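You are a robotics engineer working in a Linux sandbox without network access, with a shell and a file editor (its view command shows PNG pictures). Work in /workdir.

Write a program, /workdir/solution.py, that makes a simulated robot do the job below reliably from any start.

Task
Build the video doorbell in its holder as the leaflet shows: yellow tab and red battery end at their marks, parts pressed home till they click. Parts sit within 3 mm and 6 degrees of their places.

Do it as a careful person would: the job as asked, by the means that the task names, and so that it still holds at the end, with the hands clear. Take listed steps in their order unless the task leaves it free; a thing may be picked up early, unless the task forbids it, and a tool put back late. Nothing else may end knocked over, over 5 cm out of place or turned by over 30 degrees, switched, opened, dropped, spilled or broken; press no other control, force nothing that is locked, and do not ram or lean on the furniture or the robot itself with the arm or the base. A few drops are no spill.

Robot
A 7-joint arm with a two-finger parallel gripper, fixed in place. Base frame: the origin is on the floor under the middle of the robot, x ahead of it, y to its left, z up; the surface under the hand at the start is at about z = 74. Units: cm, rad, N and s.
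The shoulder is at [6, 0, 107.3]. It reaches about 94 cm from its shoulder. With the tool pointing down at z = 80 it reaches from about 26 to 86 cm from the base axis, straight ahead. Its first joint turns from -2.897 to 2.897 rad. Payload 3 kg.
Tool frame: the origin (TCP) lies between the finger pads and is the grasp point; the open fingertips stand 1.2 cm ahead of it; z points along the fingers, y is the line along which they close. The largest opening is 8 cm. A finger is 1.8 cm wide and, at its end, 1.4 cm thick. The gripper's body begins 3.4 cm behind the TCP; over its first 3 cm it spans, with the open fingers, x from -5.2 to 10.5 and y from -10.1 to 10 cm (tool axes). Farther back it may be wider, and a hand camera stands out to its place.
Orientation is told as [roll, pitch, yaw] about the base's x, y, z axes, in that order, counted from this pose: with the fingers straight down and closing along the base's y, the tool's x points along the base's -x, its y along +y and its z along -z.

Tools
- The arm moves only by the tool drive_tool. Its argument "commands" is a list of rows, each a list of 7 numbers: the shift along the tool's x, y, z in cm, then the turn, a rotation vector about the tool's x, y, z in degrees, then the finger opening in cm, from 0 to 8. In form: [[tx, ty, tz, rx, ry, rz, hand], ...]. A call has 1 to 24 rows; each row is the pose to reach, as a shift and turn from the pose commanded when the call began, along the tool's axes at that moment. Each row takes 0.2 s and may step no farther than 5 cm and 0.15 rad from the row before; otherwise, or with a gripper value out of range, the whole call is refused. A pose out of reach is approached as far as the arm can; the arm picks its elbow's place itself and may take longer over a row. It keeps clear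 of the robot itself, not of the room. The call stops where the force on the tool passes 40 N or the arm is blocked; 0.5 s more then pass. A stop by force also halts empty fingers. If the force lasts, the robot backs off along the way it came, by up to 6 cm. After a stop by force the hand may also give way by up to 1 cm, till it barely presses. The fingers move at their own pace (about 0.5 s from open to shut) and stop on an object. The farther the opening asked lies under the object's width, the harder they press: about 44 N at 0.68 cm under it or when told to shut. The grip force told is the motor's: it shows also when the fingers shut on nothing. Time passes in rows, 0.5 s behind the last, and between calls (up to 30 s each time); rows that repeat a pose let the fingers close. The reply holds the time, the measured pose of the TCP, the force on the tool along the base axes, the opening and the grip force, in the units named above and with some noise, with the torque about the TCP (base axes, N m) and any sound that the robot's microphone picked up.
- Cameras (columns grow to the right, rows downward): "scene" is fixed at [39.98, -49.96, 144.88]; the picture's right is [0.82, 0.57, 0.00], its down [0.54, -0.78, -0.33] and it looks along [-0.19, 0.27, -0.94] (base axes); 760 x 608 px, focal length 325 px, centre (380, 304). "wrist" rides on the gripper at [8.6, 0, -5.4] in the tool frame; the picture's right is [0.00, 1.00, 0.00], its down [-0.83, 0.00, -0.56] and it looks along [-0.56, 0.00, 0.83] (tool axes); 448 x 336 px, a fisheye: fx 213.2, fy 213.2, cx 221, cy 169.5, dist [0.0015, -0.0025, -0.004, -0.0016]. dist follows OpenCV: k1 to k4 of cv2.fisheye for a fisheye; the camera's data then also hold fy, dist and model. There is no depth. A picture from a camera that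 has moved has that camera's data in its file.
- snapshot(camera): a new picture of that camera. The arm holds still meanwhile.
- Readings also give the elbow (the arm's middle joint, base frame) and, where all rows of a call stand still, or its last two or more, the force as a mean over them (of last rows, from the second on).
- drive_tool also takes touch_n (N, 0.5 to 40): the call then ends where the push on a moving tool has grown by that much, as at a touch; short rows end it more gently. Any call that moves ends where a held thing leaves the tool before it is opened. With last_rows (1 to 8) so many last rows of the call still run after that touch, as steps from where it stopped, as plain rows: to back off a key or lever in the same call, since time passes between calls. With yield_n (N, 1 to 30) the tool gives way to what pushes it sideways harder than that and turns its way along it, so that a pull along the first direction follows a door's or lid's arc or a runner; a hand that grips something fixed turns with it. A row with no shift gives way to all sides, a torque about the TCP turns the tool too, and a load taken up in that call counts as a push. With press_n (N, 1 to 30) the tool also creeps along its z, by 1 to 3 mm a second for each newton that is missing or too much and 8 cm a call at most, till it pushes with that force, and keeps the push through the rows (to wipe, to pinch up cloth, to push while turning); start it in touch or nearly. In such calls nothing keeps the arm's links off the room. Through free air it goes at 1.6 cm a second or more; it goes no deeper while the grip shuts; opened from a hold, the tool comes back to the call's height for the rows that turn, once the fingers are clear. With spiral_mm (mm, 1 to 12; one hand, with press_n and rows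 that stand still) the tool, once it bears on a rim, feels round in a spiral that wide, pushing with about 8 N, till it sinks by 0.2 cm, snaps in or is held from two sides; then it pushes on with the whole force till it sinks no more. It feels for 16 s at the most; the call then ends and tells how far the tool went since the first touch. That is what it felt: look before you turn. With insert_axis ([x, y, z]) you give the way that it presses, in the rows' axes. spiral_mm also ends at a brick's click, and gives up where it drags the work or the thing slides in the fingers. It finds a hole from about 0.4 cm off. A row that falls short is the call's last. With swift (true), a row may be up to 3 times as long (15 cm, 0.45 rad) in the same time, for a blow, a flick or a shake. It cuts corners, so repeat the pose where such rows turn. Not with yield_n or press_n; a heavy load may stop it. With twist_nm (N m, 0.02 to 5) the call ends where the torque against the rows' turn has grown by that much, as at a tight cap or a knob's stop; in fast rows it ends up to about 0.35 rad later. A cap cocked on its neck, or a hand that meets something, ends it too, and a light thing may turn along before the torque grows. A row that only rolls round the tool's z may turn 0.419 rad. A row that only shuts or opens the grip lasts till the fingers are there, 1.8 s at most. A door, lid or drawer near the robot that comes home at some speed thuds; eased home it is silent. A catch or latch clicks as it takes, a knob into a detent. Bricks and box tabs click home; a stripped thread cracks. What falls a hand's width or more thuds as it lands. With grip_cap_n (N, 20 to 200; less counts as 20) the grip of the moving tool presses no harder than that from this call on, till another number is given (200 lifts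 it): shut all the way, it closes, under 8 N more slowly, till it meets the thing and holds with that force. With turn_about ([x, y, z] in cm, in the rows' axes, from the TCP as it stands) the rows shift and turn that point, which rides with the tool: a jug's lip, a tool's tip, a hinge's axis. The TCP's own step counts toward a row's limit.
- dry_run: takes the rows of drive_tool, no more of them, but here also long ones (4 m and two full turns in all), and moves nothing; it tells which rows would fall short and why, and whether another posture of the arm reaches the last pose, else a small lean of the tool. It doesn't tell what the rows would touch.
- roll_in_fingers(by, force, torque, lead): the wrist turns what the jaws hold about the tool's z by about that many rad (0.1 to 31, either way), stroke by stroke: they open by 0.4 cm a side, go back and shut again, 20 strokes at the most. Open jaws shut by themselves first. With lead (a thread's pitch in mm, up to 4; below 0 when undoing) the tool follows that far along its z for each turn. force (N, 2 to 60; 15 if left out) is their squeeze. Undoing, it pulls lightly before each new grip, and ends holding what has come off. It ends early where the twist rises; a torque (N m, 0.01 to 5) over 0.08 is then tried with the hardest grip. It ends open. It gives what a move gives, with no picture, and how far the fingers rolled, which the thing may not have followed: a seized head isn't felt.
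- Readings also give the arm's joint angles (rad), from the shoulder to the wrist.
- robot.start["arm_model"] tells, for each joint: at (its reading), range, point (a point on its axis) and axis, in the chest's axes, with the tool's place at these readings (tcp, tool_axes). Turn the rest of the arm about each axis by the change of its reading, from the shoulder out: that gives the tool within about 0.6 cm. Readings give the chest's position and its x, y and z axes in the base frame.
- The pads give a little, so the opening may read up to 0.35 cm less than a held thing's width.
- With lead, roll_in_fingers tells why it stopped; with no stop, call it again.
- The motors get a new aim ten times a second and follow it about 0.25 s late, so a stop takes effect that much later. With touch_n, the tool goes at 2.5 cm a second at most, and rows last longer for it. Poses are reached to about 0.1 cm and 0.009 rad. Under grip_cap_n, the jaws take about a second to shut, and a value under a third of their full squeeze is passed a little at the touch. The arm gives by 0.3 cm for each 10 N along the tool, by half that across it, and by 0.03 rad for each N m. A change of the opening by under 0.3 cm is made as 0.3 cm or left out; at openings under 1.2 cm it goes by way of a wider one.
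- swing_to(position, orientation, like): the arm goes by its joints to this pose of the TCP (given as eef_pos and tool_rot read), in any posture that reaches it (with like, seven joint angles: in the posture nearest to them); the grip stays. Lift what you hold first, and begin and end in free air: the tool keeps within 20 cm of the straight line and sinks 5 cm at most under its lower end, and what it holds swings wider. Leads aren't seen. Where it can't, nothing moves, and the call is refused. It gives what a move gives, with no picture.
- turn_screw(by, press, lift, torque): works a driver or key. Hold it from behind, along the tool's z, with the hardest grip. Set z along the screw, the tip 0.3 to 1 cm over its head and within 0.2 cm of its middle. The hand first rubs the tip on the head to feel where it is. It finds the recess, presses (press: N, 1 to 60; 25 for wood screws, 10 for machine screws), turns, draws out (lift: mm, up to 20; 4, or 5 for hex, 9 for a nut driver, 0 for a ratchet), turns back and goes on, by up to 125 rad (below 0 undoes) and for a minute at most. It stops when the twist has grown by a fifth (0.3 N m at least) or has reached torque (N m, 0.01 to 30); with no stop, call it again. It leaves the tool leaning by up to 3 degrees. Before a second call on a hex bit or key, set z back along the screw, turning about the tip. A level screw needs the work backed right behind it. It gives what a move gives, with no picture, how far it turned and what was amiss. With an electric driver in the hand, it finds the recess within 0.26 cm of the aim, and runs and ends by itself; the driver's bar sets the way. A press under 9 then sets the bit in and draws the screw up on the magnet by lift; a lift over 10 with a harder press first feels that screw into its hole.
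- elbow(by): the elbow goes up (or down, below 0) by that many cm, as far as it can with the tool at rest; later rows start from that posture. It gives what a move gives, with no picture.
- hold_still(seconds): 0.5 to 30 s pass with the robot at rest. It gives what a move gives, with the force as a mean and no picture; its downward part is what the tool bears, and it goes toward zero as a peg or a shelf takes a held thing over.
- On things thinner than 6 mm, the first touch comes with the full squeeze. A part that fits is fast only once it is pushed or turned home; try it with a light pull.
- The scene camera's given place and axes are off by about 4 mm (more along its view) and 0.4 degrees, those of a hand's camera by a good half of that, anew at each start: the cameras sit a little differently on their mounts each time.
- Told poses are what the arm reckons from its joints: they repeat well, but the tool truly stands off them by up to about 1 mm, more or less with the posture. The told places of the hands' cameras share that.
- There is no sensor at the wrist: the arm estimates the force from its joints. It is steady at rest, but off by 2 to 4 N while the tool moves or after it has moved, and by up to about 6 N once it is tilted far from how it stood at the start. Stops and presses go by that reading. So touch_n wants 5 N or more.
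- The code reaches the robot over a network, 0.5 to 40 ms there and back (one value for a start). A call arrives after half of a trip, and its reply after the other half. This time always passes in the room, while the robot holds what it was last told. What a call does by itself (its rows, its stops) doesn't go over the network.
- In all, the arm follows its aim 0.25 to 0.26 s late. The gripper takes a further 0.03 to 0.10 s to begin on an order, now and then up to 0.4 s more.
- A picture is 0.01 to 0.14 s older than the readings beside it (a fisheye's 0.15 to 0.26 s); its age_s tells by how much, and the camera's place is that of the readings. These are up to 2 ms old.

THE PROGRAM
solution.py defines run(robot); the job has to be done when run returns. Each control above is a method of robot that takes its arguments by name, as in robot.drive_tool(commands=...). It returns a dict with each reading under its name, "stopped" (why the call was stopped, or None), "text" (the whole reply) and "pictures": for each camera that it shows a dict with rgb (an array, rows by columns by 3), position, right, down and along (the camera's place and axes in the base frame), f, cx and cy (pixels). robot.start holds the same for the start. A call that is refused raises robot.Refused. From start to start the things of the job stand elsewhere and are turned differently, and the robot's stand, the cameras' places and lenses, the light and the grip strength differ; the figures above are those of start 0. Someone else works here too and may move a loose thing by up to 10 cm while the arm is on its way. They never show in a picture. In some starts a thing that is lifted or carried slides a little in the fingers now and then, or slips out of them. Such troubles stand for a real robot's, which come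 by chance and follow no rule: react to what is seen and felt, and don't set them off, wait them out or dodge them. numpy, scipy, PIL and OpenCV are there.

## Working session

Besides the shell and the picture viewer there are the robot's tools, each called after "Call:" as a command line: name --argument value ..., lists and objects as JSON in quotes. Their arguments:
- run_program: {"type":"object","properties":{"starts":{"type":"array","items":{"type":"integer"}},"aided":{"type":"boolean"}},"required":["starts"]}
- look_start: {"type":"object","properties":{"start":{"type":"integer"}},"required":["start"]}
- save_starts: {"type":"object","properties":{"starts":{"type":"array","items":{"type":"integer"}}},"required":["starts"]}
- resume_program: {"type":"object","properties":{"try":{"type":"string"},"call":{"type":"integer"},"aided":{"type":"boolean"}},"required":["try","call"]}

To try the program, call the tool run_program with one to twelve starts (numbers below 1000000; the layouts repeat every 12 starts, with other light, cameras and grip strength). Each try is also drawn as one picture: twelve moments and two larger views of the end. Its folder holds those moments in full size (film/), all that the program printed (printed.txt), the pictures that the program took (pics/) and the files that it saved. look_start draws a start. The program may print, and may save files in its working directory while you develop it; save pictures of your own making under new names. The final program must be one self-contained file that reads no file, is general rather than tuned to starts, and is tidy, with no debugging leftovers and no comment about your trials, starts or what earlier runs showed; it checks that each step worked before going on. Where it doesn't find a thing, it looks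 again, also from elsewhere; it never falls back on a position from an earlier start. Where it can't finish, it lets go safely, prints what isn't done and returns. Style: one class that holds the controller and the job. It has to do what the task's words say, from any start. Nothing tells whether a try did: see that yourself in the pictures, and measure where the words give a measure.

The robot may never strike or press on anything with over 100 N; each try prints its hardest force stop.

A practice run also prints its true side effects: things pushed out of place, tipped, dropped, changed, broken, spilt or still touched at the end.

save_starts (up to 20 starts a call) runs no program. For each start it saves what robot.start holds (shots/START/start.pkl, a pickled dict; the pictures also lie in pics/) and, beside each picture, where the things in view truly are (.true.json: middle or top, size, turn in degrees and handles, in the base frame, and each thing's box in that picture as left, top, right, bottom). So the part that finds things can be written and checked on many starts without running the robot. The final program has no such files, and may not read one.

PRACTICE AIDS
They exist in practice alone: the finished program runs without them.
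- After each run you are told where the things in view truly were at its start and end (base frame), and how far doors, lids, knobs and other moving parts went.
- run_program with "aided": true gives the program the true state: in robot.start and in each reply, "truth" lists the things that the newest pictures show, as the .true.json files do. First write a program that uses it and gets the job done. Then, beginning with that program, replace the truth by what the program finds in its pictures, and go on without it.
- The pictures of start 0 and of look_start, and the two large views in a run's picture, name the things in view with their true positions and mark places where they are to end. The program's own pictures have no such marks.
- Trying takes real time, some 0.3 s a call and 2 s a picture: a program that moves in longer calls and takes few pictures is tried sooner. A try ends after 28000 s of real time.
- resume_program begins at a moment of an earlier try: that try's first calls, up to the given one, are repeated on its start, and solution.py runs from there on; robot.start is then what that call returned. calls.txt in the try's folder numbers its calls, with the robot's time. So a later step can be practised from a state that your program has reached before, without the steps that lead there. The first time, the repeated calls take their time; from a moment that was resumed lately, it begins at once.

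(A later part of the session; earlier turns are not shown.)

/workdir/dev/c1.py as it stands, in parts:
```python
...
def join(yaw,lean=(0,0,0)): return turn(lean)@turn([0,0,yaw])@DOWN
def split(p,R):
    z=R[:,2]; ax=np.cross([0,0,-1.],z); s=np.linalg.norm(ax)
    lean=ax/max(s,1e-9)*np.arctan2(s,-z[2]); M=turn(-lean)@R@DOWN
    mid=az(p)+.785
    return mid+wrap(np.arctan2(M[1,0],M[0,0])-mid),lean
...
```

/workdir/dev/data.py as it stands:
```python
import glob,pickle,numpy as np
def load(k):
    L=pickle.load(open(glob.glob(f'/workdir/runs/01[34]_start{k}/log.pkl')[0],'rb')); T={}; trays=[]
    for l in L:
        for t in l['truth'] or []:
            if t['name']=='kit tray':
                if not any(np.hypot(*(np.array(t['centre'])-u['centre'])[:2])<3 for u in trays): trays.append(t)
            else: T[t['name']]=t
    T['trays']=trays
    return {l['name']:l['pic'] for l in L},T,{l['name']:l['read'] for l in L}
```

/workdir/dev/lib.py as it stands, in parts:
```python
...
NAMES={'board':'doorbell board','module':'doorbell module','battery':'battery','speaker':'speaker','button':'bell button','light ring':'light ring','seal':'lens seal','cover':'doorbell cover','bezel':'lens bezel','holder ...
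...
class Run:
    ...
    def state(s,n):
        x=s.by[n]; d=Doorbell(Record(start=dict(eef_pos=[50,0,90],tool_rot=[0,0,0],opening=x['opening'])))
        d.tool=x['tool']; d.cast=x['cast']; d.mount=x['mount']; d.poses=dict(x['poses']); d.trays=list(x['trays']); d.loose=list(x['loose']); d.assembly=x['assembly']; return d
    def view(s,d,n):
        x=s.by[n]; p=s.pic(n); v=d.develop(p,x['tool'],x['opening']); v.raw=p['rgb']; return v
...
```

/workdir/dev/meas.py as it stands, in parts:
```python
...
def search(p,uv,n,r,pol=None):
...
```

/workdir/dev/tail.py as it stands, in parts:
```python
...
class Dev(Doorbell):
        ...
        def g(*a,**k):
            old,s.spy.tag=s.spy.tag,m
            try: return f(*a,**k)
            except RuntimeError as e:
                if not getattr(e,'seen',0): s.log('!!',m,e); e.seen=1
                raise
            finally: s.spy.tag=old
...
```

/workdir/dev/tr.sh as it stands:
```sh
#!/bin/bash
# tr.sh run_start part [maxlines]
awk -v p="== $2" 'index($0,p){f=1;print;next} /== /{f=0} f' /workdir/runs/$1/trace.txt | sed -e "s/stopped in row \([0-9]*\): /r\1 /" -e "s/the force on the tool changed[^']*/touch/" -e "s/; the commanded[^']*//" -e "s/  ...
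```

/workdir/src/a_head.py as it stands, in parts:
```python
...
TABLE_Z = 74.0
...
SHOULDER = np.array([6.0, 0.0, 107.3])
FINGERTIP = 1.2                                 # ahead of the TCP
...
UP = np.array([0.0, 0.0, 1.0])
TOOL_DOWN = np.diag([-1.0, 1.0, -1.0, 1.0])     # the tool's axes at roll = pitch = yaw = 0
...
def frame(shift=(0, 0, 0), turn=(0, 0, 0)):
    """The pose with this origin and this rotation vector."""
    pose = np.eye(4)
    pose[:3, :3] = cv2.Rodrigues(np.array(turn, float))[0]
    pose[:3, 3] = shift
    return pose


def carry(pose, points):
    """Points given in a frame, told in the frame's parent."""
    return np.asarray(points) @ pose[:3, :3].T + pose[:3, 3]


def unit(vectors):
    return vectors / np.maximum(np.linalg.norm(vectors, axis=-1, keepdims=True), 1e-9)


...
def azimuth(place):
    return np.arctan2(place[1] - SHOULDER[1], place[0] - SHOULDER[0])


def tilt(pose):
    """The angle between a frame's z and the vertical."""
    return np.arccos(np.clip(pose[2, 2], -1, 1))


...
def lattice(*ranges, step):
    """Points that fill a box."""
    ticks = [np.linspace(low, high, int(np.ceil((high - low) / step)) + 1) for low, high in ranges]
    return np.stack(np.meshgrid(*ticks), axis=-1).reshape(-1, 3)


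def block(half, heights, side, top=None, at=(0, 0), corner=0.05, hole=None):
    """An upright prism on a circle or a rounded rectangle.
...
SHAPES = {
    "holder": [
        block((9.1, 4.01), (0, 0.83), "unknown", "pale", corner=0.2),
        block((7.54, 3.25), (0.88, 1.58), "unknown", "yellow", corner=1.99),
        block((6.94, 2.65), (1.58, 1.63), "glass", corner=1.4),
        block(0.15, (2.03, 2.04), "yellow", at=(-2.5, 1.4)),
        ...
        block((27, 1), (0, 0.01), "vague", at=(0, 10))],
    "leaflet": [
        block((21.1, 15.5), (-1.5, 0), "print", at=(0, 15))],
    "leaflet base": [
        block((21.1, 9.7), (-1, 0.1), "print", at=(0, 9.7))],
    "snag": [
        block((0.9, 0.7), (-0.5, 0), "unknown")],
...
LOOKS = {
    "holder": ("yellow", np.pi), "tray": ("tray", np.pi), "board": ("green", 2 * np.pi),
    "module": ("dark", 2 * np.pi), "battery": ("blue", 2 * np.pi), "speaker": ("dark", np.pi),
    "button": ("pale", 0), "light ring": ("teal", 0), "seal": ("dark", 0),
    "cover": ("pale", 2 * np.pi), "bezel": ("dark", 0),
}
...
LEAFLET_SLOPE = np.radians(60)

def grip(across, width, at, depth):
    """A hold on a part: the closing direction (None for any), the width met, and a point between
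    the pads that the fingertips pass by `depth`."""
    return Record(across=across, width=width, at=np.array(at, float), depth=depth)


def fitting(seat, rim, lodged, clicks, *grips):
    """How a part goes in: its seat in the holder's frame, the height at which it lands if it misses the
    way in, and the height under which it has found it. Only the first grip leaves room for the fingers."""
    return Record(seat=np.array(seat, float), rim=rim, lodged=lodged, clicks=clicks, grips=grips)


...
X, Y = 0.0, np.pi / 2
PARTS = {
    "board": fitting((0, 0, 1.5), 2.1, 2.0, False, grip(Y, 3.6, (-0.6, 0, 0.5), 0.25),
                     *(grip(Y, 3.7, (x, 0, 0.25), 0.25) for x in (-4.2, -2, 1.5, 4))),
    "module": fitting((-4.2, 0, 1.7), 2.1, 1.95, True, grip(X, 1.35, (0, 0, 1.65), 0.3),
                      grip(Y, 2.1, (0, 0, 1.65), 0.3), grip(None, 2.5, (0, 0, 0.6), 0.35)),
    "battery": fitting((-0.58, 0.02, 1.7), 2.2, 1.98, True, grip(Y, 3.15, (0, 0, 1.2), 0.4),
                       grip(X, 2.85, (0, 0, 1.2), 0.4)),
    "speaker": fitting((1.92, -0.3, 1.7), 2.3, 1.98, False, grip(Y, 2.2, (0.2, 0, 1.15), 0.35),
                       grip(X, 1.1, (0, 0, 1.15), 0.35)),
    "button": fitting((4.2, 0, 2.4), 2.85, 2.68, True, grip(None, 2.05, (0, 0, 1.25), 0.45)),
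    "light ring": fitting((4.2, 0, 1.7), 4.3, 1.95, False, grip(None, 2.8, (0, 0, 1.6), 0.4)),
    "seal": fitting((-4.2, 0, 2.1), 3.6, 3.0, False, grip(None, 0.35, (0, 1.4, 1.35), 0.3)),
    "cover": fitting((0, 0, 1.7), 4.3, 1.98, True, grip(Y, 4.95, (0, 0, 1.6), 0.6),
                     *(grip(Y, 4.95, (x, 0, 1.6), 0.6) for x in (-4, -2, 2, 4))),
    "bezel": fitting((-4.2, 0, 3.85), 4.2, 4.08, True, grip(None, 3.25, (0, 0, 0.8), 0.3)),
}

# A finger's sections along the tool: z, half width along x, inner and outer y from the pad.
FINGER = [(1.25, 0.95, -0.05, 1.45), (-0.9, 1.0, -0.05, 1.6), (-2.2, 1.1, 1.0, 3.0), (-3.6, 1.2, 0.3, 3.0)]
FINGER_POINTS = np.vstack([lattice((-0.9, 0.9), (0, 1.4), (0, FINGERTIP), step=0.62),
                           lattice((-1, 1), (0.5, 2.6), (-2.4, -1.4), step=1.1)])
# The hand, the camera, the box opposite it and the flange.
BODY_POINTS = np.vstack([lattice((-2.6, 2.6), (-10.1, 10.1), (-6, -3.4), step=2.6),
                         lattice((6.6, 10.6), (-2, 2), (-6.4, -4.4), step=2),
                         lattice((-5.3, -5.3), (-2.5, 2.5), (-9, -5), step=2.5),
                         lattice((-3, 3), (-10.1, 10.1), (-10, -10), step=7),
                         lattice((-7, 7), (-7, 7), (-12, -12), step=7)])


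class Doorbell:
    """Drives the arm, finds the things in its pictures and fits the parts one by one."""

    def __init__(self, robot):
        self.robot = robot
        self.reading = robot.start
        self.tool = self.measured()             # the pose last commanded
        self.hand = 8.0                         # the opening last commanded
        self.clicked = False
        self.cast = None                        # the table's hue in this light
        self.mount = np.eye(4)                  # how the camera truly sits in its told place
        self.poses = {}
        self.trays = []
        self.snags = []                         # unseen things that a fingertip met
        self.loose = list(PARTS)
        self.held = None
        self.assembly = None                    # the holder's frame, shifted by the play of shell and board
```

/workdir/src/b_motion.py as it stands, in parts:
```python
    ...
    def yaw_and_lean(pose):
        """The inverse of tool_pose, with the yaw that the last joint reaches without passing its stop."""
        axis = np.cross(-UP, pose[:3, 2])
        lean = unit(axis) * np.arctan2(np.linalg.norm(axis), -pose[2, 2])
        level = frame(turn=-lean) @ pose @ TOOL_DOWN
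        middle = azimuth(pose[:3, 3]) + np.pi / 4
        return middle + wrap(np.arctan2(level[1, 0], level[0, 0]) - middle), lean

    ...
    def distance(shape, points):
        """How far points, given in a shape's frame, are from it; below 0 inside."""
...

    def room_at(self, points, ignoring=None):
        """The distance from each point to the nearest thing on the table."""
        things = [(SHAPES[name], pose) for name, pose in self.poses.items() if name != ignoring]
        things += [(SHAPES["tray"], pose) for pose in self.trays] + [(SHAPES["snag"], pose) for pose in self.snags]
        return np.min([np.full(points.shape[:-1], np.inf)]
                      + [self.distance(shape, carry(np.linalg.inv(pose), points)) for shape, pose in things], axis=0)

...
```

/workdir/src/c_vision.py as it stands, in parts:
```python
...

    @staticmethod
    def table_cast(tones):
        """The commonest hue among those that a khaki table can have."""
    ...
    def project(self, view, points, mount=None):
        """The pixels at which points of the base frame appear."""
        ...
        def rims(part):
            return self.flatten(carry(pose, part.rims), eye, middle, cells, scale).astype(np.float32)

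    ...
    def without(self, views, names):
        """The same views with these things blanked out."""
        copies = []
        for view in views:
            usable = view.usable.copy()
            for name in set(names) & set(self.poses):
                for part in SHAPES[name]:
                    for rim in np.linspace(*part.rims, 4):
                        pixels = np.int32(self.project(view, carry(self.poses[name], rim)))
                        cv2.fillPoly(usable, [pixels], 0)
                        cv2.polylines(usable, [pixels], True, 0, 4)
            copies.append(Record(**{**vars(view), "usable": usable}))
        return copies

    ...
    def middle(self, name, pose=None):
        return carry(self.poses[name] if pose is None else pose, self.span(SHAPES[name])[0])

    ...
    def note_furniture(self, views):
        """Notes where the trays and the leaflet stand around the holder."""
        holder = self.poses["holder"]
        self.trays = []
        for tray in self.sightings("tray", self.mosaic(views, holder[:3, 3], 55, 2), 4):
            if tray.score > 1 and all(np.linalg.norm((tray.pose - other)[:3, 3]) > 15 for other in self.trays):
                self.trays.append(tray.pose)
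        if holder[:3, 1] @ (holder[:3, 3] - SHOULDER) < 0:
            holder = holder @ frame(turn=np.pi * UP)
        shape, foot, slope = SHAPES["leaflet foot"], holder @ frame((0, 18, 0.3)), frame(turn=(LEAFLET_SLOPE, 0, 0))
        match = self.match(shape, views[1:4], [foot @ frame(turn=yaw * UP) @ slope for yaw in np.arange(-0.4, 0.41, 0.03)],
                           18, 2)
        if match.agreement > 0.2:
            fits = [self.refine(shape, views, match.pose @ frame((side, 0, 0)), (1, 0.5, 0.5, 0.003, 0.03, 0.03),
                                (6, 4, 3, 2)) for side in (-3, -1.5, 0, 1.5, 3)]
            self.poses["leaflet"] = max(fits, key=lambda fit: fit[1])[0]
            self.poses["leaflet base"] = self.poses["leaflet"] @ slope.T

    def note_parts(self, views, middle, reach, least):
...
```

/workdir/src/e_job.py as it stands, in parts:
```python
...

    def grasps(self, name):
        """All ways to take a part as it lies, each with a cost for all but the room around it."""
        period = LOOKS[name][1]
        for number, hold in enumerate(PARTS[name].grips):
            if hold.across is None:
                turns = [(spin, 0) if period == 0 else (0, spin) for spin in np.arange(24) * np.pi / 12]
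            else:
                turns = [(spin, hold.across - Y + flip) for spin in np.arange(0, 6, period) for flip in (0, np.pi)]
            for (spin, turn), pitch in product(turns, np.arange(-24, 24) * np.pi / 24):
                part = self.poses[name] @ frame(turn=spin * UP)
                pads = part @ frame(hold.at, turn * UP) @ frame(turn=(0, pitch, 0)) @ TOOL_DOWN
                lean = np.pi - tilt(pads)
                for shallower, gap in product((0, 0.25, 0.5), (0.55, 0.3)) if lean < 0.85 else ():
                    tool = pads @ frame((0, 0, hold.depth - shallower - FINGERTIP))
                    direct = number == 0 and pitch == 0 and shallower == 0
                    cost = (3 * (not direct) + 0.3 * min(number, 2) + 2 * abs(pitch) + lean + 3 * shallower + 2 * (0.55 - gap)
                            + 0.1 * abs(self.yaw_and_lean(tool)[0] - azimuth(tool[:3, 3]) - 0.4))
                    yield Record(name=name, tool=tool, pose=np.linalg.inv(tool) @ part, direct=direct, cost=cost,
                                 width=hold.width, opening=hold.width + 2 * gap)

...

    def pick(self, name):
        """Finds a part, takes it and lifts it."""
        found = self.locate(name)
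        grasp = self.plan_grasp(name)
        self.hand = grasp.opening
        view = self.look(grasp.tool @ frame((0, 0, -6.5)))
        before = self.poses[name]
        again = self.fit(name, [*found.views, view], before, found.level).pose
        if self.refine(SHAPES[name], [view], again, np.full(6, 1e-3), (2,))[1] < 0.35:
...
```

```bash
cd /workdir/dev; cat > ed.py <<'E'
def sub(f,old,new,count=1):
    p='/workdir/src/'+f; s=open(p).read()
    assert s.count(old)>=1,(f,old[:60]); assert count!=1 or s.count(old)==1,('many',old[:60])
    open(p,'w').write(s.replace(old,new))
def between(f,a,b,new):
    p='/workdir/src/'+f; s=open(p).read(); i=s.index(a); j=s.index(b,i) if b else len(s)
    open(p,'w').write(s[:i]+new+s[j:])
E
python - <<'E'
from ed import *
between('a_head.py','    "leaflet": [','    "snag": [','''    "leaflet": [
        block((21.1, 15.5), (-17, 0), "print", at=(0, 15))],
''')
sub('c_vision.py','''            self.poses["leaflet base"] = self.poses["leaflet"] @ slope.T
''','')
sub('c_vision.py','''                        pixels = np.int32(self.project(view, carry(self.poses[name], rim)))
''','''                        points = np.maximum(carry(self.poses[name], rim), (-np.inf, -np.inf, TABLE_Z))
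                        pixels = np.int32(self.project(view, points))
''')
between('a_head.py','def grip(','def fitting(','''def grip(across, width, at, depth, leeway=0.0):
    """A hold on a part: the closing direction (None for any), the width met, a point between the pads
    that the fingertips pass by `depth`, and how far that point may shift along the gripped faces."""
    return Record(across=across, width=width, at=np.array(at, float), depth=depth, leeway=leeway)


''')
between('a_head.py','PARTS = {','# A finger','''PARTS = {
    "board": fitting((0, 0, 1.5), 2.1, 2.0, False, grip(Y, 3.6, (-0.6, 0, 0.5), 0.25, 1.3),
                     grip(None, 0.8, (4.2, 0, 1.0), 0.4), grip(None, 3.1, (-4.2, 0, 0.4), 0.1)),
    "module": fitting((-4.2, 0, 1.7), 2.1, 1.95, True, grip(X, 1.35, (0, 0, 1.65), 0.3, 0.3),
                      grip(Y, 2.1, (0, 0, 1.65), 0.3), grip(None, 2.5, (0, 0, 0.6), 0.35)),
    "battery": fitting((-0.58, 0.02, 1.7), 2.2, 1.98, True, grip(Y, 3.15, (0, 0, 1.35), 0.55, 0.9),
                       grip(X, 2.85, (0, 0, 1.35), 0.55, 1.0)),
    "speaker": fitting((1.92, -0.3, 1.7), 2.3, 1.98, False, grip(Y, 2.2, (0.2, 0, 1.3), 0.5),
                       grip(X, 1.1, (0, 0, 1.3), 0.5, 0.7)),
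    "button": fitting((4.2, 0, 2.4), 2.85, 2.68, True, grip(None, 2.05, (0, 0, 1.5), 0.7)),
    "light ring": fitting((4.2, 0, 1.7), 4.3, 1.95, False, grip(None, 2.8, (0, 0, 1.6), 0.4)),
    "seal": fitting((-4.2, 0, 2.1), 3.6, 3.0, False, grip(None, 0.35, (0, 1.4, 1.35), 0.3)),
    "cover": fitting((0, 0, 1.7), 4.3, 1.98, True, grip(Y, 4.95, (0, 0, 2.0), 1.0, 4.5)),
    "bezel": fitting((-4.2, 0, 3.85), 4.2, 4.08, True, grip(None, 3.25, (0, 0, 0.8), 0.3)),
}
# How a grasp may depart from a grip: the widest range of each departure and its cost per unit.
DEPARTURES = {
    "turn": (np.pi, 0), "pitch": (np.pi, 2), "twist": (0.6, 3), "roll": (0.25, 4), "along": (1, 0.7),
    "aside": (0.5, 2), "off": (0.35, 1), "shallower": (0.9, 1.2), "wider": (0.35, 0.5),
}
RANGES, COSTS = np.array(list(DEPARTURES.values())).T

''')
between('a_head.py','# The hand, the camera','class Doorbell','''# The hand, the camera, the box opposite it and the flange.
BODY_POINTS = np.vstack([lattice((-2.6, 2.6), (-10.1, 10.1), (-3.4, -3.4), step=1.8),
                         *(block((2.8, 10.1), (-9.5, -6.5), "pale", corner=1).rims[:, ::3]),
                         lattice((6.6, 10.6), (-2, 2), (-8.4, -4.4), step=2),
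                         lattice((-5.3, -5.3), (-2.5, 2.5), (-9, -5), step=1.7),
                         lattice((9.5, 9.5), (-2, 2), (-16, -12), step=2),
                         *(block(5, (-18, -12), "pale").rims[:, ::8])])


''')
sub('a_head.py','''        self.clicked = False
''','''        self.clicked = False
        self.random = np.random.default_rng(0)
''')
between('b_motion.py','    def room_at(','    @staticmethod\n    def corners','''    def room_at(self, points, far=2.0):
        """The distance from each point to the nearest thing on the table, up to `far`."""
        things = [*self.poses.items(), *product(["tray"], self.trays), *product(["snag"], self.snags)]
        room = np.full(points.shape[:-1], far)
        for name, pose in things:
            corners = carry(pose, self.corners(name))
            near = points[..., 2] < corners[:, 2].max() + far
            near[near] = ((points[near] > corners.min(0) - far) & (points[near] < corners.max(0) + far)).all(1)
            room[near] = np.minimum(room[near], self.distance(SHAPES[name], carry(np.linalg.inv(pose), points[near])))
        return room

    def rooms(self, poses, openings):
        """The room that the hand and what it holds have in each pose; the body counts as larger."""
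        poses = np.array(poses)
        own = [BODY_POINTS, FINGER_POINTS, FINGER_POINTS * [1, -1, 1]]
        if self.held:
            own.append(carry(self.held.pose, self.corners(self.held.name)[::5]))
        sides = np.concatenate([np.full(len(points), side) for points, side in zip(own, (0, 0.5, -0.5, 0))])
        own = np.vstack(own) + np.multiply.outer(np.multiply.outer(openings, sides), (0, 1, 0))
        points = own @ poses[:, :3, :3].transpose(0, 2, 1) + poses[:, None, :3, 3]
        room = np.minimum(self.room_at(points), points[..., 2] - TABLE_Z + 0.1)
        room[:, :len(BODY_POINTS)] -= 0.4
        return room.min(1)

    def clearance(self, poses, opening=None):
        return self.rooms(poses, self.reading["opening"] if opening is None else opening).min()

''')
between('e_job.py','    def grasps(','    def pick(','''    def grasp(self, name, number, flip, departures):
        """A way to take a part as it lies, with a cost for all but the room around it."""
        hold, part = PARTS[name].grips[number], self.poses[name]
        turn, pitch, twist, roll, along, aside, off, shallower, wider = departures
        if LOOKS[name][1] == 0:
            part, turn, twist = part @ frame(turn=turn * UP), 0, 0
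        elif hold.across is None:
            twist = 0
        else:
            turn = hold.across - Y
        pads = part @ frame(hold.at, (turn + flip) * UP) @ frame((along * hold.leeway, 0, 0))
        hand = frame(turn=(0, pitch, 0)) @ TOOL_DOWN @ frame((aside, 0, hold.depth * (1 - abs(shallower)) - FINGERTIP))
        tool = pads @ frame((0, off, 0), (roll, 0, twist)) @ hand
        direct = number == 0 and not np.any(departures[1:-1])
        lean, strain = np.pi - tilt(tool), self.strain(tool)
        cost = (3 * (not direct) + 0.3 * number + COSTS @ np.abs(departures) + lean + 1.5 * strain
                + 30 * (max(0, lean - 0.85) + max(0, strain - 0.9))
                + 0.1 * abs(self.yaw_and_lean(tool)[0] - azimuth(tool[:3, 3]) - 0.4))
        return Record(name=name, kind=(number, flip), departures=departures, direct=direct, cost=cost, strain=strain,
                      tool=tool, pose=np.linalg.inv(pads @ hand) @ part, width=hold.width, twist=twist,
                      opening=hold.width + 1.1 + 2 * wider + 1.5 * abs(twist))

    def ranked(self, grasps):
        """Grasps by their whole cost, which counts the room that they leave on the way in."""
        rooms = [self.rooms([grasp.tool @ frame((0, 0, -back)) for grasp in grasps], [grasp.opening for grasp in grasps])
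                 for back in (0, 1.2)]
        for grasp, room in zip(grasps, np.min(rooms, axis=0)):
            grasp.room = room
            grasp.cost += 10 * max(0, 0.3 - room) + 30 * max(0, 0.12 - room)
        return sorted(grasps, key=lambda grasp: grasp.cost)

    def plan_grasp(self, name):
        """The grasp with which the part goes in. Without room for that, it searches for one to move the part."""
        kinds = list(product(range(len(PARTS[name].grips)), (0, np.pi)))
        turns = np.arange(24) * np.pi / 12 if PARTS[name].grips[0].across is None else [0]
        best = self.ranked([self.grasp(name, *kind, np.r_[turn, np.zeros(len(RANGES) - 2), wider])
                            for kind in kinds[:2] for turn in turns for wider in (0, -0.25)])[:1]
        if best[0].cost > 3:
            for kind in kinds:
                tries = self.random.uniform(-RANGES, RANGES, (2500, len(RANGES)))
                tries[:, 2:] *= self.random.random((len(tries), len(RANGES) - 2))
                elite = sorted((self.grasp(name, *kind, row) for row in tries), key=lambda grasp: grasp.cost)
                elite = self.ranked(elite[:600])[:20]
                for step in 0.5 * 0.75 ** np.arange(8):
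                    tries = np.repeat([grasp.departures for grasp in elite], 12, axis=0)
                    tries += step * np.minimum(RANGES, 0.6) * self.random.normal(size=tries.shape)
                    offspring = self.ranked([self.grasp(name, *kind, row) for row in np.clip(tries, -RANGES, RANGES)])
                    elite = sorted(elite + offspring, key=lambda grasp: grasp.cost)[:20]
                best.append(elite[0])
        best = min(best, key=lambda grasp: grasp.cost)
        if best.room < -0.1 or best.strain > 1.2:
            raise RuntimeError(f"there is no room to take the {name}")
        return best

''')
E
cat > u4.py <<'E'
from lib import *
print(len(BODY_POINTS),len(FINGER_POINTS))
def say(d,g): return f'direct {g.direct} kind {g.kind[0]} cost {g.cost:.1f} room {g.room:.2f} strain {g.strain:.1f} lean {180-np.degrees(tilt(g.tool)):.0f} '+' '.join(f'{k[:4]} {x:.2f}' for k,x in zip(DEPARTURES,g.departures) if abs(x)>.04)
for run,name in (('016_start26','board'),('016_start28','board'),('016_start34','speaker'),('016_start24','bezel')):
    R=Run(run); S=[x for x in R.shots if x['name']==name and x['tag']=='inspect']
    x=S[-1] if name=='bezel' else S[3]
    d=R.state(x['n']); d0=R.state(x['n']); Sv=[R.view(d0,y['n']) for y in R.shots if y['tag']=='survey'][:10]; d.note_furniture(Sv)
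    for _ in range(3):
        t=time.time()
        try: print(run,say(d,d.plan_grasp(name)),f'{time.time()-t:.1f}s')
        except RuntimeError as e: print(run,e)
E
python u4.py
```

```text
208 66
016_start26 direct False kind 1 cost 3.6 room 0.38 strain 0.0 lean 2 wide -0.04 9.8s
016_start26 direct False kind 1 cost 3.6 room 0.42 strain 0.0 lean 0 turn -0.07 asid 0.04 wide 0.17 9.7s
016_start26 direct False kind 1 cost 3.6 room 0.35 strain 0.0 lean 1 turn 3.00 off -0.07 wide -0.04 10.0s
016_start28 direct False kind 1 cost 4.4 room 0.31 strain 0.0 lean 10 turn 0.23 pitc -0.18 twis 0.06 off 0.07 shal 0.14 wide -0.05 10.1s
016_start28 direct False kind 1 cost 4.4 room 0.30 strain 0.0 lean 12 turn 0.12 pitc -0.22 off -0.05 shal 0.18 wide 0.10 9.7s
016_start28 direct False kind 1 cost 4.4 room 0.29 strain 0.0 lean 11 turn 0.09 pitc -0.19 shal 0.14 wide 0.06 9.4s
016_start34 direct False kind 0 cost 5.1 room 0.33 strain 0.0 lean 1 turn 0.41 twis -0.60 alon 0.06 7.1s
016_start34 direct False kind 0 cost 5.1 room 0.30 strain 0.0 lean 0 turn 0.65 twis -0.57 alon -0.15 asid 0.06 wide -0.04 7.1s
016_start34 direct False kind 0 cost 5.1 room 0.35 strain 0.0 lean 2 turn 0.09 twis -0.60 alon 0.12 7.0s
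016_start24 direct False kind 0 cost 5.3 room 0.33 strain 0.0 lean 27 turn -2.66 pitc -0.46 alon -0.05 asid -0.04 off -0.05 shal 0.43 3.2s
016_start24 direct False kind 0 cost 5.5 room 0.33 strain 0.0 lean 27 turn 0.51 pitc -0.47 alon -0.13 asid -0.12 off -0.17 shal -0.23 3.3s
016_start24 direct False kind 0 cost 5.0 room 0.29 strain 0.0 lean 25 turn 0.47 pitc -0.44 off -0.06 shal -0.13 wide -0.09 3.2s
```

```bash
cd /workdir/dev; cat > u5.py <<'E'
from lib import *
rng=np.random.default_rng(int(sys.argv[1])); D=[]
for k in range(24,36):
    R=Run(f'016_start{k}'); x=[y for y in R.shots if y['tag']=='inspect'][0]; d=R.state(x['n']); d.note_furniture([R.view(d,y['n']) for y in R.shots if y['tag']=='survey'][:10]); D.append(d)
if sys.argv[1]=='0':
  for d in D:
    h=d.poses['holder']; 
    if h[:3,1]@(h[:3,3]-SHOULDER)<0: h=h@frame(turn=np.pi*UP)
    P=np.array([carry(np.linalg.inv(h),d.middle(n))[:2] for n in PARTS if n in d.poses]); r=[np.hypot(*(d.middle(n)-SHOULDER)[:2]) for n in PARTS if n in d.poses]
    print('holder r %.0f'%np.hypot(*(h[:3,3]-SHOULDER)[:2]),'x',P[:,0].min().round(),P[:,0].max().round(),'y',P[:,1].min().round(),P[:,1].max().round(),'r',np.round(min(r)),np.round(max(r)))
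def say(d,g): return f'kind {g.kind[0]} cost {g.cost:.1f} room {g.room:.2f} strain {g.strain:.1f} lean {180-np.degrees(tilt(g.tool)):.0f} '+' '.join(f'{k[:4]} {x:.2f}' for k,x in zip(DEPARTURES,g.departures) if abs(x)>.1)
t0=time.time(); N={n:[0,0,0] for n in PARTS}; bad=[]
while time.time()-t0<420:
    d=D[rng.integers(12)]; name=list(PARTS)[rng.integers(9)]; h=d.poses['holder']; old=dict(d.poses)
    if h[:3,1]@(h[:3,3]-SHOULDER)<0: h=h@frame(turn=np.pi*UP)
    d.poses={k:v for k,v in old.items() if k not in list(PARTS)[:list(PARTS).index(name)+1]}
    loc=np.array([rng.uniform(-42,42),rng.uniform(-22,22),0]); p=carry(h,loc); r=np.hypot(*(p-SHOULDER)[:2])
    tray=[t for t in d.trays if (np.abs(carry(np.linalg.inv(t),p)[:2])<[12,9.5]).all()]
    p[2]=74+.8*bool(tray); pose=frame(p,rng.uniform(0,6.3)*UP)
    if 35<r<85 and d.room_at(carry(pose,d.corners(name))+[0,0,.06]).min()>0.03:
        d.poses[name]=pose
        try:
            g=d.plan_grasp(name); N[name][0 if g.direct else 1]+=1
            if g.room<.15 or g.cost>7: print('  hard',name,loc.round(),round(r),bool(tray),say(d,g),flush=True)
        except RuntimeError: N[name][2]+=1; print('  none',name,loc.round(),round(r),bool(tray),'leaf',carry(np.linalg.inv(d.poses['leaflet']@frame(turn=(-LEAFLET_SLOPE,0,0))),p).round(1),flush=True)
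    d.poses=old
print(N)
E
export OMP_NUM_THREADS=1 OPENBLAS_NUM_THREADS=1; python u5.py 0 > /tmp/a0 2>&1 & python u5.py 1 > /tmp/a1 2>&1; wait; cat /tmp/a0 /tmp/a1
```

```text
holder r 58 x -35.0 36.0 y -20.0 16.0 r 37.0 74.0
holder r 55 x -33.0 29.0 y -21.0 15.0 r 34.0 73.0
holder r 61 x -39.0 30.0 y -27.0 12.0 r 34.0 74.0
holder r 62 x -32.0 37.0 y -25.0 17.0 r 42.0 83.0
holder r 66 x -37.0 33.0 y -23.0 14.0 r 46.0 84.0
holder r 55 x -38.0 25.0 y -25.0 8.0 r 41.0 67.0
holder r 62 x -37.0 41.0 y -17.0 12.0 r 50.0 74.0
holder r 62 x -40.0 38.0 y -17.0 10.0 r 46.0 75.0
holder r 55 x -26.0 43.0 y -14.0 8.0 r 41.0 69.0
holder r 55 x -37.0 28.0 y -11.0 33.0 r 45.0 88.0
holder r 62 x -43.0 24.0 y -14.0 14.0 r 52.0 85.0
holder r 62 x -32.0 28.0 y -21.0 12.0 r 51.0 75.0
  hard speaker [-33.   6.   0.] 66 True kind 0 cost 2.5 room 0.10 strain 0.0 lean 0 
  hard module [19. 19.  0.] 85 False kind 0 cost 10.3 room 0.30 strain 0.9 lean 24 turn -1.16 pitc -0.29 twis -0.40 roll -0.25 alon -0.89 asid 0.50 off 0.30 shal 0.51 wide -0.20
  hard button [-35.  21.   0.] 85 False kind 0 cost 8.7 room 0.32 strain 0.8 lean 24 turn 1.85 pitc -0.34 roll 0.25 alon 0.13 asid 0.49 shal -0.88
  hard battery [-23.   7.   0.] 75 True kind 0 cost 1.6 room 0.14 strain 0.0 lean 0 
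  hard board [41. 14.  0.] 84 False kind 1 cost 7.4 room 0.12 strain 0.0 lean 24 turn -1.52 pitc 0.43 alon 0.27 shal -0.29 wide -0.13
  hard cover [ 10. -13.   0.] 50 False kind 0 cost 2.8 room 0.10 strain 0.0 lean 0 wide -0.25
  hard cover [-42.  17.   0.] 85 False kind 0 cost 8.1 room 0.38 strain 0.9 lean 19 turn -1.65 pitc 0.20 twis -0.22 roll 0.25 off -0.28 shal -0.66 wide 0.20
  hard light ring [-29.  22.   0.] 80 False kind 0 cost 11.2 room 0.11 strain 0.9 lean 31 turn -2.86 pitc -0.51 roll 0.19 alon 0.11 asid 0.50 off -0.24 shal -0.59 wide 0.13
  hard battery [ 8. -6.  0.] 49 False kind 0 cost 2.6 room 0.10 strain 0.0 lean 0 wide -0.25
  hard battery [ 3. -7.  0.] 54 False kind 0 cost 2.8 room 0.10 strain 0.0 lean 0 wide -0.25
{'board': [18, 11, 0], 'module': [29, 16, 0], 'battery': [26, 8, 0], 'speaker': [37, 12, 0], 'button': [54, 6, 0], 'light ring': [50, 6, 0], 'seal': [50, 2, 0], 'cover': [17, 6, 0], 'bezel': [46, 7, 0]}
  hard battery [-34.  -1.   0.] 68 True kind 0 cost 1.8 room 0.13 strain 0.0 lean 0 
  hard speaker [16. -8.  0.] 59 True kind 0 cost 3.6 room 0.08 strain 0.0 lean 0 wide -0.25
  hard cover [-31.   0.   0.] 60 True kind 0 cost 1.7 room 0.14 strain 0.0 lean 0 
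  hard light ring [-14.  21.   0.] 77 False kind 0 cost 8.3 room 0.19 strain 0.4 lean 30 turn -1.84 pitc -0.53 alon 0.30 asid 0.45 off -0.28
  hard button [-28.  20.   0.] 77 False kind 0 cost 15.9 room -0.02 strain 0.0 lean 35 turn -2.35 pitc 0.56 twis 0.18 roll -0.25 alon -0.51 asid 0.11 off 0.35 shal 0.90
  hard battery [34.  4.  0.] 72 True kind 0 cost 2.9 room 0.09 strain 0.0 lean 0 
  hard battery [-29.  20.   0.] 78 False kind 1 cost 8.7 room 0.35 strain 0.1 lean 28 turn -0.86 pitc -0.47 twis 0.41 alon -1.00 asid 0.25 off -0.13 shal -0.53
{'board': [13, 3, 0], 'module': [35, 14, 0], 'battery': [30, 12, 0], 'speaker': [32, 26, 0], 'button': [61, 12, 0], 'light ring': [48, 6, 0], 'seal': [43, 2, 0], 'cover': [20, 2, 0], 'bezel': [48, 4, 0]}
```

```bash
cd /workdir/dev; python st.py 016; for r in 24 25 27 29 30 31 32 33 34 35; do if grep -A30 "== module" ../runs/016_start$r/trace.txt | grep -q "insert False"; then echo $r; ./tr.sh 016_start$r module 24; fi; done
```

```text
board      n=10 ok=10 spirals 0000000003 | touch xy sd  0.02  0.03 | end  1.90  0.04  0.01 sd  0.07  0.13  0.07
     touch h  1.76  1.82  1.87  1.89  1.89  1.91  1.93  1.95  1.98  2.21
     hold1  0.01  0.03  0.01 sd  0.07  0.10  0.02 hold2  0.03 -0.06  0.00 sd  0.07  0.08  0.03  0.07  0.55  0.28
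module     n=13 ok=10 spirals 3031000030001 | touch xy sd  0.04  0.04 | end  1.84  0.04  0.14 sd  0.26  0.08  0.11
     touch h  1.84  1.84  1.84  1.87  1.88  1.89  1.91  1.92  2.02  2.07  2.12  2.14  2.16
     hold1 -0.00  0.00  0.04 sd  0.10  0.06  0.02 hold2  0.03  0.02 -0.01 sd  0.11  0.05  0.03  0.00  0.00  0.00
battery    n=10 ok=10 spirals 0001101110 | touch xy sd  0.03  0.02 | end  1.79  0.03  0.02 sd  0.18  0.09  0.08
     touch h  1.81  1.82  1.85  1.88  1.88  2.01  2.03  2.10  2.16  2.44
     hold1 -0.02 -0.01  0.02 sd  0.05  0.09  0.02 hold2 -0.00  0.02  0.01 sd  0.04  0.09  0.03  0.00  0.00  0.00
speaker    n=9 ok=9 spirals 010010001 | touch xy sd  0.02  0.04 | end  1.66  0.04 -0.02 sd  0.05  0.10  0.14
     touch h  1.56  1.65  1.67  1.71  1.72  1.74  2.14  2.17  2.17
     hold1  0.01  0.02  0.03 sd  0.05  0.03  0.03 hold2  0.03 -0.02  0.03 sd  0.04  0.06  0.03  0.00  0.00  0.00
button     n=9 ok=9 spirals 100010000 | touch xy sd  0.04  0.02 | end  2.31 -0.04  0.06 sd  0.06  0.07  0.03
     touch h  2.28  2.36  2.43  2.45  2.46  2.50  2.67  2.70  2.86
     hold1  0.11 -0.05  0.02 sd  0.07  0.09  0.01 hold2  0.05  0.07  0.01 sd  0.05  0.10  0.00  0.00  0.00  0.00
light ring n=9 ok=9 spirals 000000001 | touch xy sd  0.04  0.03 | end  1.64 -0.02  0.06 sd  0.03  0.05  0.08
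     touch h  1.58  1.60  1.62  1.64  1.65  1.65  1.68  1.69  4.09
     hold1  0.09 -0.03  0.01 sd  0.04  0.06  0.02 hold2 -0.07  0.04  0.03 sd  0.07  0.10  0.01  0.00  0.00  0.00
seal       n=9 ok=9 spirals 000000000 | touch xy sd  0.04  0.04 | end  2.70  0.01  0.01 sd  0.03  0.05  0.02
     touch h  2.65  2.68  2.68  2.69  2.69  2.72  2.73  2.74  2.75
     hold1  0.04 -0.00  0.01 sd  0.07  0.05  0.01 hold2 -0.03  0.04  0.00 sd  0.08  0.09  0.01  0.00  0.00  0.00
cover      n=9 ok=9 spirals 000000000 | touch xy sd  0.02  0.04 | end  1.74  0.01  0.02 sd  0.02  0.03  0.04
     touch h  1.86  1.86  1.87  1.88  1.89  1.90  1.90  1.90  1.92
     hold1 -0.01 -0.04  0.00 sd  0.03  0.07  0.02 hold2  0.01  0.04  0.01 sd  0.08  0.11  0.01  0.07  0.22  0.09
bezel      n=9 ok=8 spirals 000000000 | touch xy sd  0.04  0.04 | end  3.78 -0.06  0.05 sd  0.06  0.05  0.04
     touch h  3.88  3.92  3.95  3.95  3.97  3.98  4.00  4.00  4.01
     hold1  0.08 -0.03  0.02 sd  0.08  0.04  0.01 hold2  0.02 -0.05  0.01 sd  0.05  0.06  0.01  0.00  0.00  0.00
24
 67 90.8 == module
 71 96.1 inspect [ 26.5 -37.8] score 1.38 level True z -0.00 tilt 0 [err -0.0 -0.0 -0.0 y-6 true tilt 0]
 82 117.3 pick direct True cost 0.1 lean 0 pitch 0 strain 0.0 room 1.34 [err -0.0 -0.0 -0.0 y-4 true tilt 0] o 1.32
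 83 117.3 hold True 0.14 0.03 0.02 |0.0 -0.0 -0.0
 85 120.2 hold True -0.13 -0.03 -0.02 |0.0 -0.0 -0.0
 90 126.2 at h 2.69 xy -0.03 -0.03 F 0
 91 127.7 call insert {'touch_n': 6} ['r5 touch'] F [ 0. -1. 1.] z 4.71 o 1.27 
 91 127.7 at h 2.16 xy 0.01 0.03 F 1
 92 144.8 call insert {'press_n': 10, 'spiral_mm': 4} [] F [ 0. -1. 8.] z 4.64 o 1.27 
 92 144.8 at h 2.09 xy 0.16 0.11 F 8
 93 145.9 at h 2.26 xy 0.08 0.02 F 2
 94 147.3 call insert {'touch_n': 6} ['r4 touch'] F [ 0. -1. 3.] z 4.68 o 1.27 
 94 147.3 at h 2.13 xy 0.09 0.09 F 3
 95 154.2 call insert {'press_n': 10, 'spiral_mm': 4} ['r3 it sank and bears again, or is held from two sides'] F [-1. -2. 1.] z 4.68 o 1.27 
 95 154.2 at h 2.13 xy -0.13 0.31 F 1
 96 155.2 at h 2.29 xy -0.14 0.33 F 1
 97 156.4 call insert {'touch_n': 6} ['r3 touch'] F [ 0. -0. 4.] z 4.68 o 1.27 
 97 156.4 at h 2.13 xy -0.11 0.33 F 4
 98 163.7 call insert {'press_n': 10, 'spiral_mm': 4} ['r3 it sank and bears again, or is held from two sides'] F [1. 0. 3.] z 4.69 o 1.27 
 98 163.7 at h 2.14 xy 0.11 0.33 F 3
 99 164.8 at h 2.41 xy 0.13 0.37 F 2
100 165.9 at h 2.41 xy 0.13 0.37 F 2
100 165.9 insert False
100 165.9 put_down
25
 69 94.0 == module
 73 99.0 inspect [48.2 -0.8] score 1.68 level True z 0.05 tilt 0 [err -0.1 -0.1 0.0 y-1 true tilt 0]
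 84 118.3 pick direct True cost 0.1 lean 0 pitch 0 strain 0.0 room 1.39 [err -0.1 -0.1 0.0 y-2 true tilt 0] o 1.32
 85 118.3 hold True -0.10 -0.07 0.05 |0.0 0.0 -0.0
 88 125.5 hold True 0.17 0.08 -0.06 |-0.0 -0.0 0.0
 93 131.5 at h 2.70 xy 0.01 -0.00 F 1
 94 133.1 call insert {'touch_n': 6} ['r5 touch'] F [-0. -0. 3.] z 4.59 o 1.27 
 94 133.1 at h 2.02 xy -0.06 0.02 F 3
 95 140.4 call insert {'press_n': 10, 'spiral_mm': 4} ['r3 it sank and bears again, or is held from two sides'] F [-0. 1. 1.] z 4.60 o 1.27 
 95 140.4 at h 2.03 xy 0.17 0.06 F 1
 96 141.5 at h 2.23 xy 0.18 0.06 F 0
 97 142.8 call insert {'touch_n': 6} ['r4 touch'] F [1. 0. 1.] z 4.61 o 1.27 
 97 142.8 at h 2.04 xy 0.16 0.06 F 1
 98 149.5 call insert {'press_n': 10, 'spiral_mm': 4} ['r3 it sank and bears again, or is held from two sides'] F [-0. -2. 2.] z 4.60 o 1.27 
 98 149.5 at h 2.03 xy -0.13 0.08 F 2
 99 150.6 at h 2.21 xy -0.13 0.09 F 1
100 152.1 call insert {'touch_n': 6} ['r5 touch'] F [-1. -2. 1.] z 4.60 o 1.27 
100 152.1 at h 2.03 xy -0.17 0.14 F 1
101 159.2 call insert {'press_n': 10, 'spiral_mm': 4} ['r3 it sank and bears again, or is held from two sides'] F [-1. -0. 1.] z 4.60 o 1.27 
101 159.2 at h 2.03 xy 0.10 0.27 F 1
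102 160.3 at h 2.25 xy 0.12 0.27 F 0
103 161.4 at h 2.25 xy 0.12 0.27 F 0
103 161.4 insert False
103 161.4 put_down
32
 69 91.1 == module
 73 96.1 inspect [68.8 2.5] score 1.69 level True z 0.03 tilt 0 [err -0.0 0.1 -0.0 y-6 true tilt 0]
 84 115.6 pick direct True cost 0.0 lean 0 pitch 0 strain 0.0 room 0.56 [err -0.0 0.1 -0.0 y-6 true tilt 0] o 1.32
 85 115.6 hold True 0.10 -0.07 0.05 |0.0 0.0 -0.0
 87 120.0 hold True -0.15 0.07 -0.04 |-0.0 -0.0 0.0
 92 126.1 at h 2.67 xy -0.02 -0.00 F 2
 93 127.8 call insert {'touch_n': 6} ['r6 touch'] F [-1. -1. 4.] z 4.65 o 1.27 
 93 127.8 at h 2.07 xy 0.00 -0.01 F 4
 94 135.2 call insert {'press_n': 10, 'spiral_mm': 4} ['r3 it sank and bears again, or is held from two sides'] F [-0. -1. 0.] z 4.63 o 1.27 
 94 135.2 at h 2.05 xy 0.16 0.06 F 0
 95 136.3 at h 2.24 xy 0.18 0.08 F -1
 96 137.5 call insert {'touch_n': 6} ['r4 touch'] F [-1. -1. 1.] z 4.64 o 1.27 
 96 137.5 at h 2.06 xy 0.18 0.10 F 1
 97 144.0 call insert {'press_n': 10, 'spiral_mm': 4} ['r3 it sank and bears again, or is held from two sides'] F [-1. -3. 1.] z 4.63 o 1.27 
 97 144.0 at h 2.05 xy -0.12 0.02 F 1
 98 145.1 at h 2.14 xy -0.14 -0.02 F -0
 99 146.2 call insert {'touch_n': 6} ['r3 touch'] F [-1. -3. 1.] z 4.64 o 1.27 
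 99 146.2 at h 2.06 xy -0.13 0.09 F 1
100 153.5 call insert {'press_n': 10, 'spiral_mm': 4} ['r3 it sank and bears again, or is held from two sides'] F [-1. 1. 2.] z 4.61 o 1.27 
100 153.5 at h 2.03 xy 0.19 0.10 F 2
101 154.6 at h 2.22 xy 0.21 0.17 F 0
102 155.7 at h 2.21 xy 0.21 0.17 F 0
102 155.7 insert False
102 155.7 put_down
```

```bash
cd /workdir/dev; cat > u6.py <<'E'
from lib import *
import re
name=sys.argv[2]
for f in sorted(glob.glob(f'/workdir/runs/{sys.argv[1]}_*/')):
    run=f.split('/')[-2]; R=Run(run); tr=open(f+'trace.txt').read()
    S=[x for x in R.shots if x['name']==name and x['tag']=='pick']
    for i,x in enumerate(S):
        t=[t for t in x['truth'] if t['name']==NAMES[name]]
        end=min([y['n'] for y in R.shots if y['n']>x['n'] and y['tag'] in('inspect','review')]+[9999])
        C=[c for c in R.calls if x['n']<c[0]<end]; g=[c for c in C if 'grip_cap_n' in c[3]]
        I=[c for c in C if c[1]=='insert' and c[3]]
        if not g or not I or not t: continue
        gz=g[0][4]['eef_pos'][2]-t[0]['foot_top_z'][0]
        m=re.search(r'\n *%d +\S+ +pick .*?\[(.*?)\]'%[c[0] for c in C if c[1]=='pick'][-1],tr)
        print(run[9:],'gz %.2f'%gz,m and m.group(1)[4:-12],'|',' '.join('%s %.2f/%.0f%s'%('s' if 'spiral_mm' in c[3] else 'p' if 'press_n' in c[3] else 't',c[4]['eef_pos'][2]-74-gz,c[4]['force'][2],'*' if c[4].get('heard') else '') for c in I))
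E
python u6.py 016 module; python u6.py 016 battery; python u6.py 016 bezel;  python u6.py 016 button
```

```text
24 gz 2.54 -0.0 -0.0 -0.0 y-4 | t 2.17/1 s 2.10/8 t 2.14/3 s 2.14/1 t 2.14/4 s 2.15/3
24 gz 2.57 -0.1 0.0 -0.1 y0 | t 1.82/3 p 1.63/28*
25 gz 2.60 -0.1 -0.1 0.0 y-2 | t 1.99/3 s 2.00/1 t 2.01/1 s 2.00/2 t 2.00/1 s 2.00/1
25 gz 2.57 -0.0 -0.0 -0.0 y-3 | t 2.04/1 s 1.79/2 p 1.54/28*
27 gz 2.56 0.2 -0.0 -0.0 y2 | t 1.79/3 p 1.48/28*
29 gz 2.58 -0.0 -0.1 -0.0 y0 | t 1.82/1 p 1.62/30*
30 gz 2.64 -0.1 0.1 0.0 y2 | t 1.88/-1 p 1.68/27*
31 gz 2.62 0.1 -0.1 -0.0 y-0 | t 1.81/3 p 1.68/30*
32 gz 2.59 -0.0 0.1 -0.0 y-6 | t 2.06/4 s 2.04/0 t 2.05/1 s 2.04/1 t 2.05/1 s 2.02/2
32 gz 2.72 -0.0 0.1 0.0 y-5 | t 1.79/3 p 1.63/27*
33 gz 2.59 -0.1 -0.1 -0.0 y-1 | t 1.84/-0 p 1.68/27*
34 gz 2.58 0.1 -0.1 -0.1 y-0 | t 1.82/2 p 1.64/28*
35 gz 2.65 0.1 0.2 0.1 y-6 | t 2.10/3 s 1.84/9 p 1.71/26*
24 gz 1.93 -0.1 -0.0 -0.0 y-0 | t 1.85/2 p 1.74/29*
25 gz 1.97 -0.0 -0.0 0.0 y0 | t 1.87/1 p 1.71/26*
27 gz 1.93 0.1 -0.0 0.0 y-1 | t 1.86/6 p 1.75/28*
29 gz 2.15 0.0 -0.1 0.1 y0 | t 2.08/-1 s 1.85/2 p 1.75/27*
30 gz 1.94 -0.1 0.2 -0.0 y0 | t 2.09/0 s 1.82/0 p 1.73/28*
31 gz 1.99 0.1 0.0 0.0 y-0 | t 1.81/2 p 1.69/28*
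32 gz 2.07 -0.0 0.1 0.1 y0 | t 2.02/2 s 1.76/3 p 1.62/28*
33 gz 2.10 -0.1 -0.1 0.1 y-1 | t 2.40/1 s 2.27/2*
34 gz 1.92 0.1 -0.1 -0.0 y-0 | t 2.05/0 s 1.84/4 p 1.70/27*
35 gz 2.16 0.1 0.1 0.1 y-1 | t 1.86/-1 p 1.71/27*
25 gz 1.70 -0.1 -0.1 0.0 y0 | t 3.93/4 p 3.74/28*
27 gz 1.69 0.1 -0.1 0.0 y0 | t 3.95/4 p 3.74/28*
29 gz 1.74 -0.0 -0.1 0.1 y0 | t 3.95/0 p 3.75/27*
30 gz 1.77 -0.1 0.1 0.0 y0 | t 3.98/2 p 3.83/28*
31 gz 1.74 0.1 -0.0 0.0 y0 | t 3.91/2 p 3.79/27
31 gz 1.70 0.1 -0.1 0.1 y0 | t 3.98/1 p 3.61/29*
32 gz 1.64 -0.0 0.1 -0.0 y0 | t 3.92/2 p 3.69/29*
33 gz 1.68 -0.1 -0.1 0.0 y0 | t 3.94/1 p 3.78/28*
35 gz 1.62 0.1 0.2 -0.0 y0 | t 4.04/2 p 3.73/28*
24 gz 2.44 -0.1 -0.1 -0.1 y0  | t 2.26/2 s 1.85/2*
25 gz 2.00 -0.1 -0.1 0.1 y0 | t 2.40/2 p 2.26/28*
27 gz 1.98 0.1 -0.0 0.0 y0 | t 2.29/2*
29 gz 2.00 -0.1 -0.1 0.0 y0 | t 2.46/2 p 2.27/28*
30 gz 2.09 -0.0 0.2 0.1 y0 | t 2.84/1 s 2.42/1*
31 gz 1.95 0.1 -0.0 0.0 y0 | t 2.64/1 p 2.27/27*
32 gz 1.98 -0.0 0.1 0.0 y0 | t 2.44/2 p 2.24/29*
33 gz 2.51 0.0 -0.2 -0.0 y0  | t 2.02/2 p 1.84/27*
35 gz 1.99 0.1 0.2 -0.0 y0 | t 2.42/1 p 2.25/26*
```

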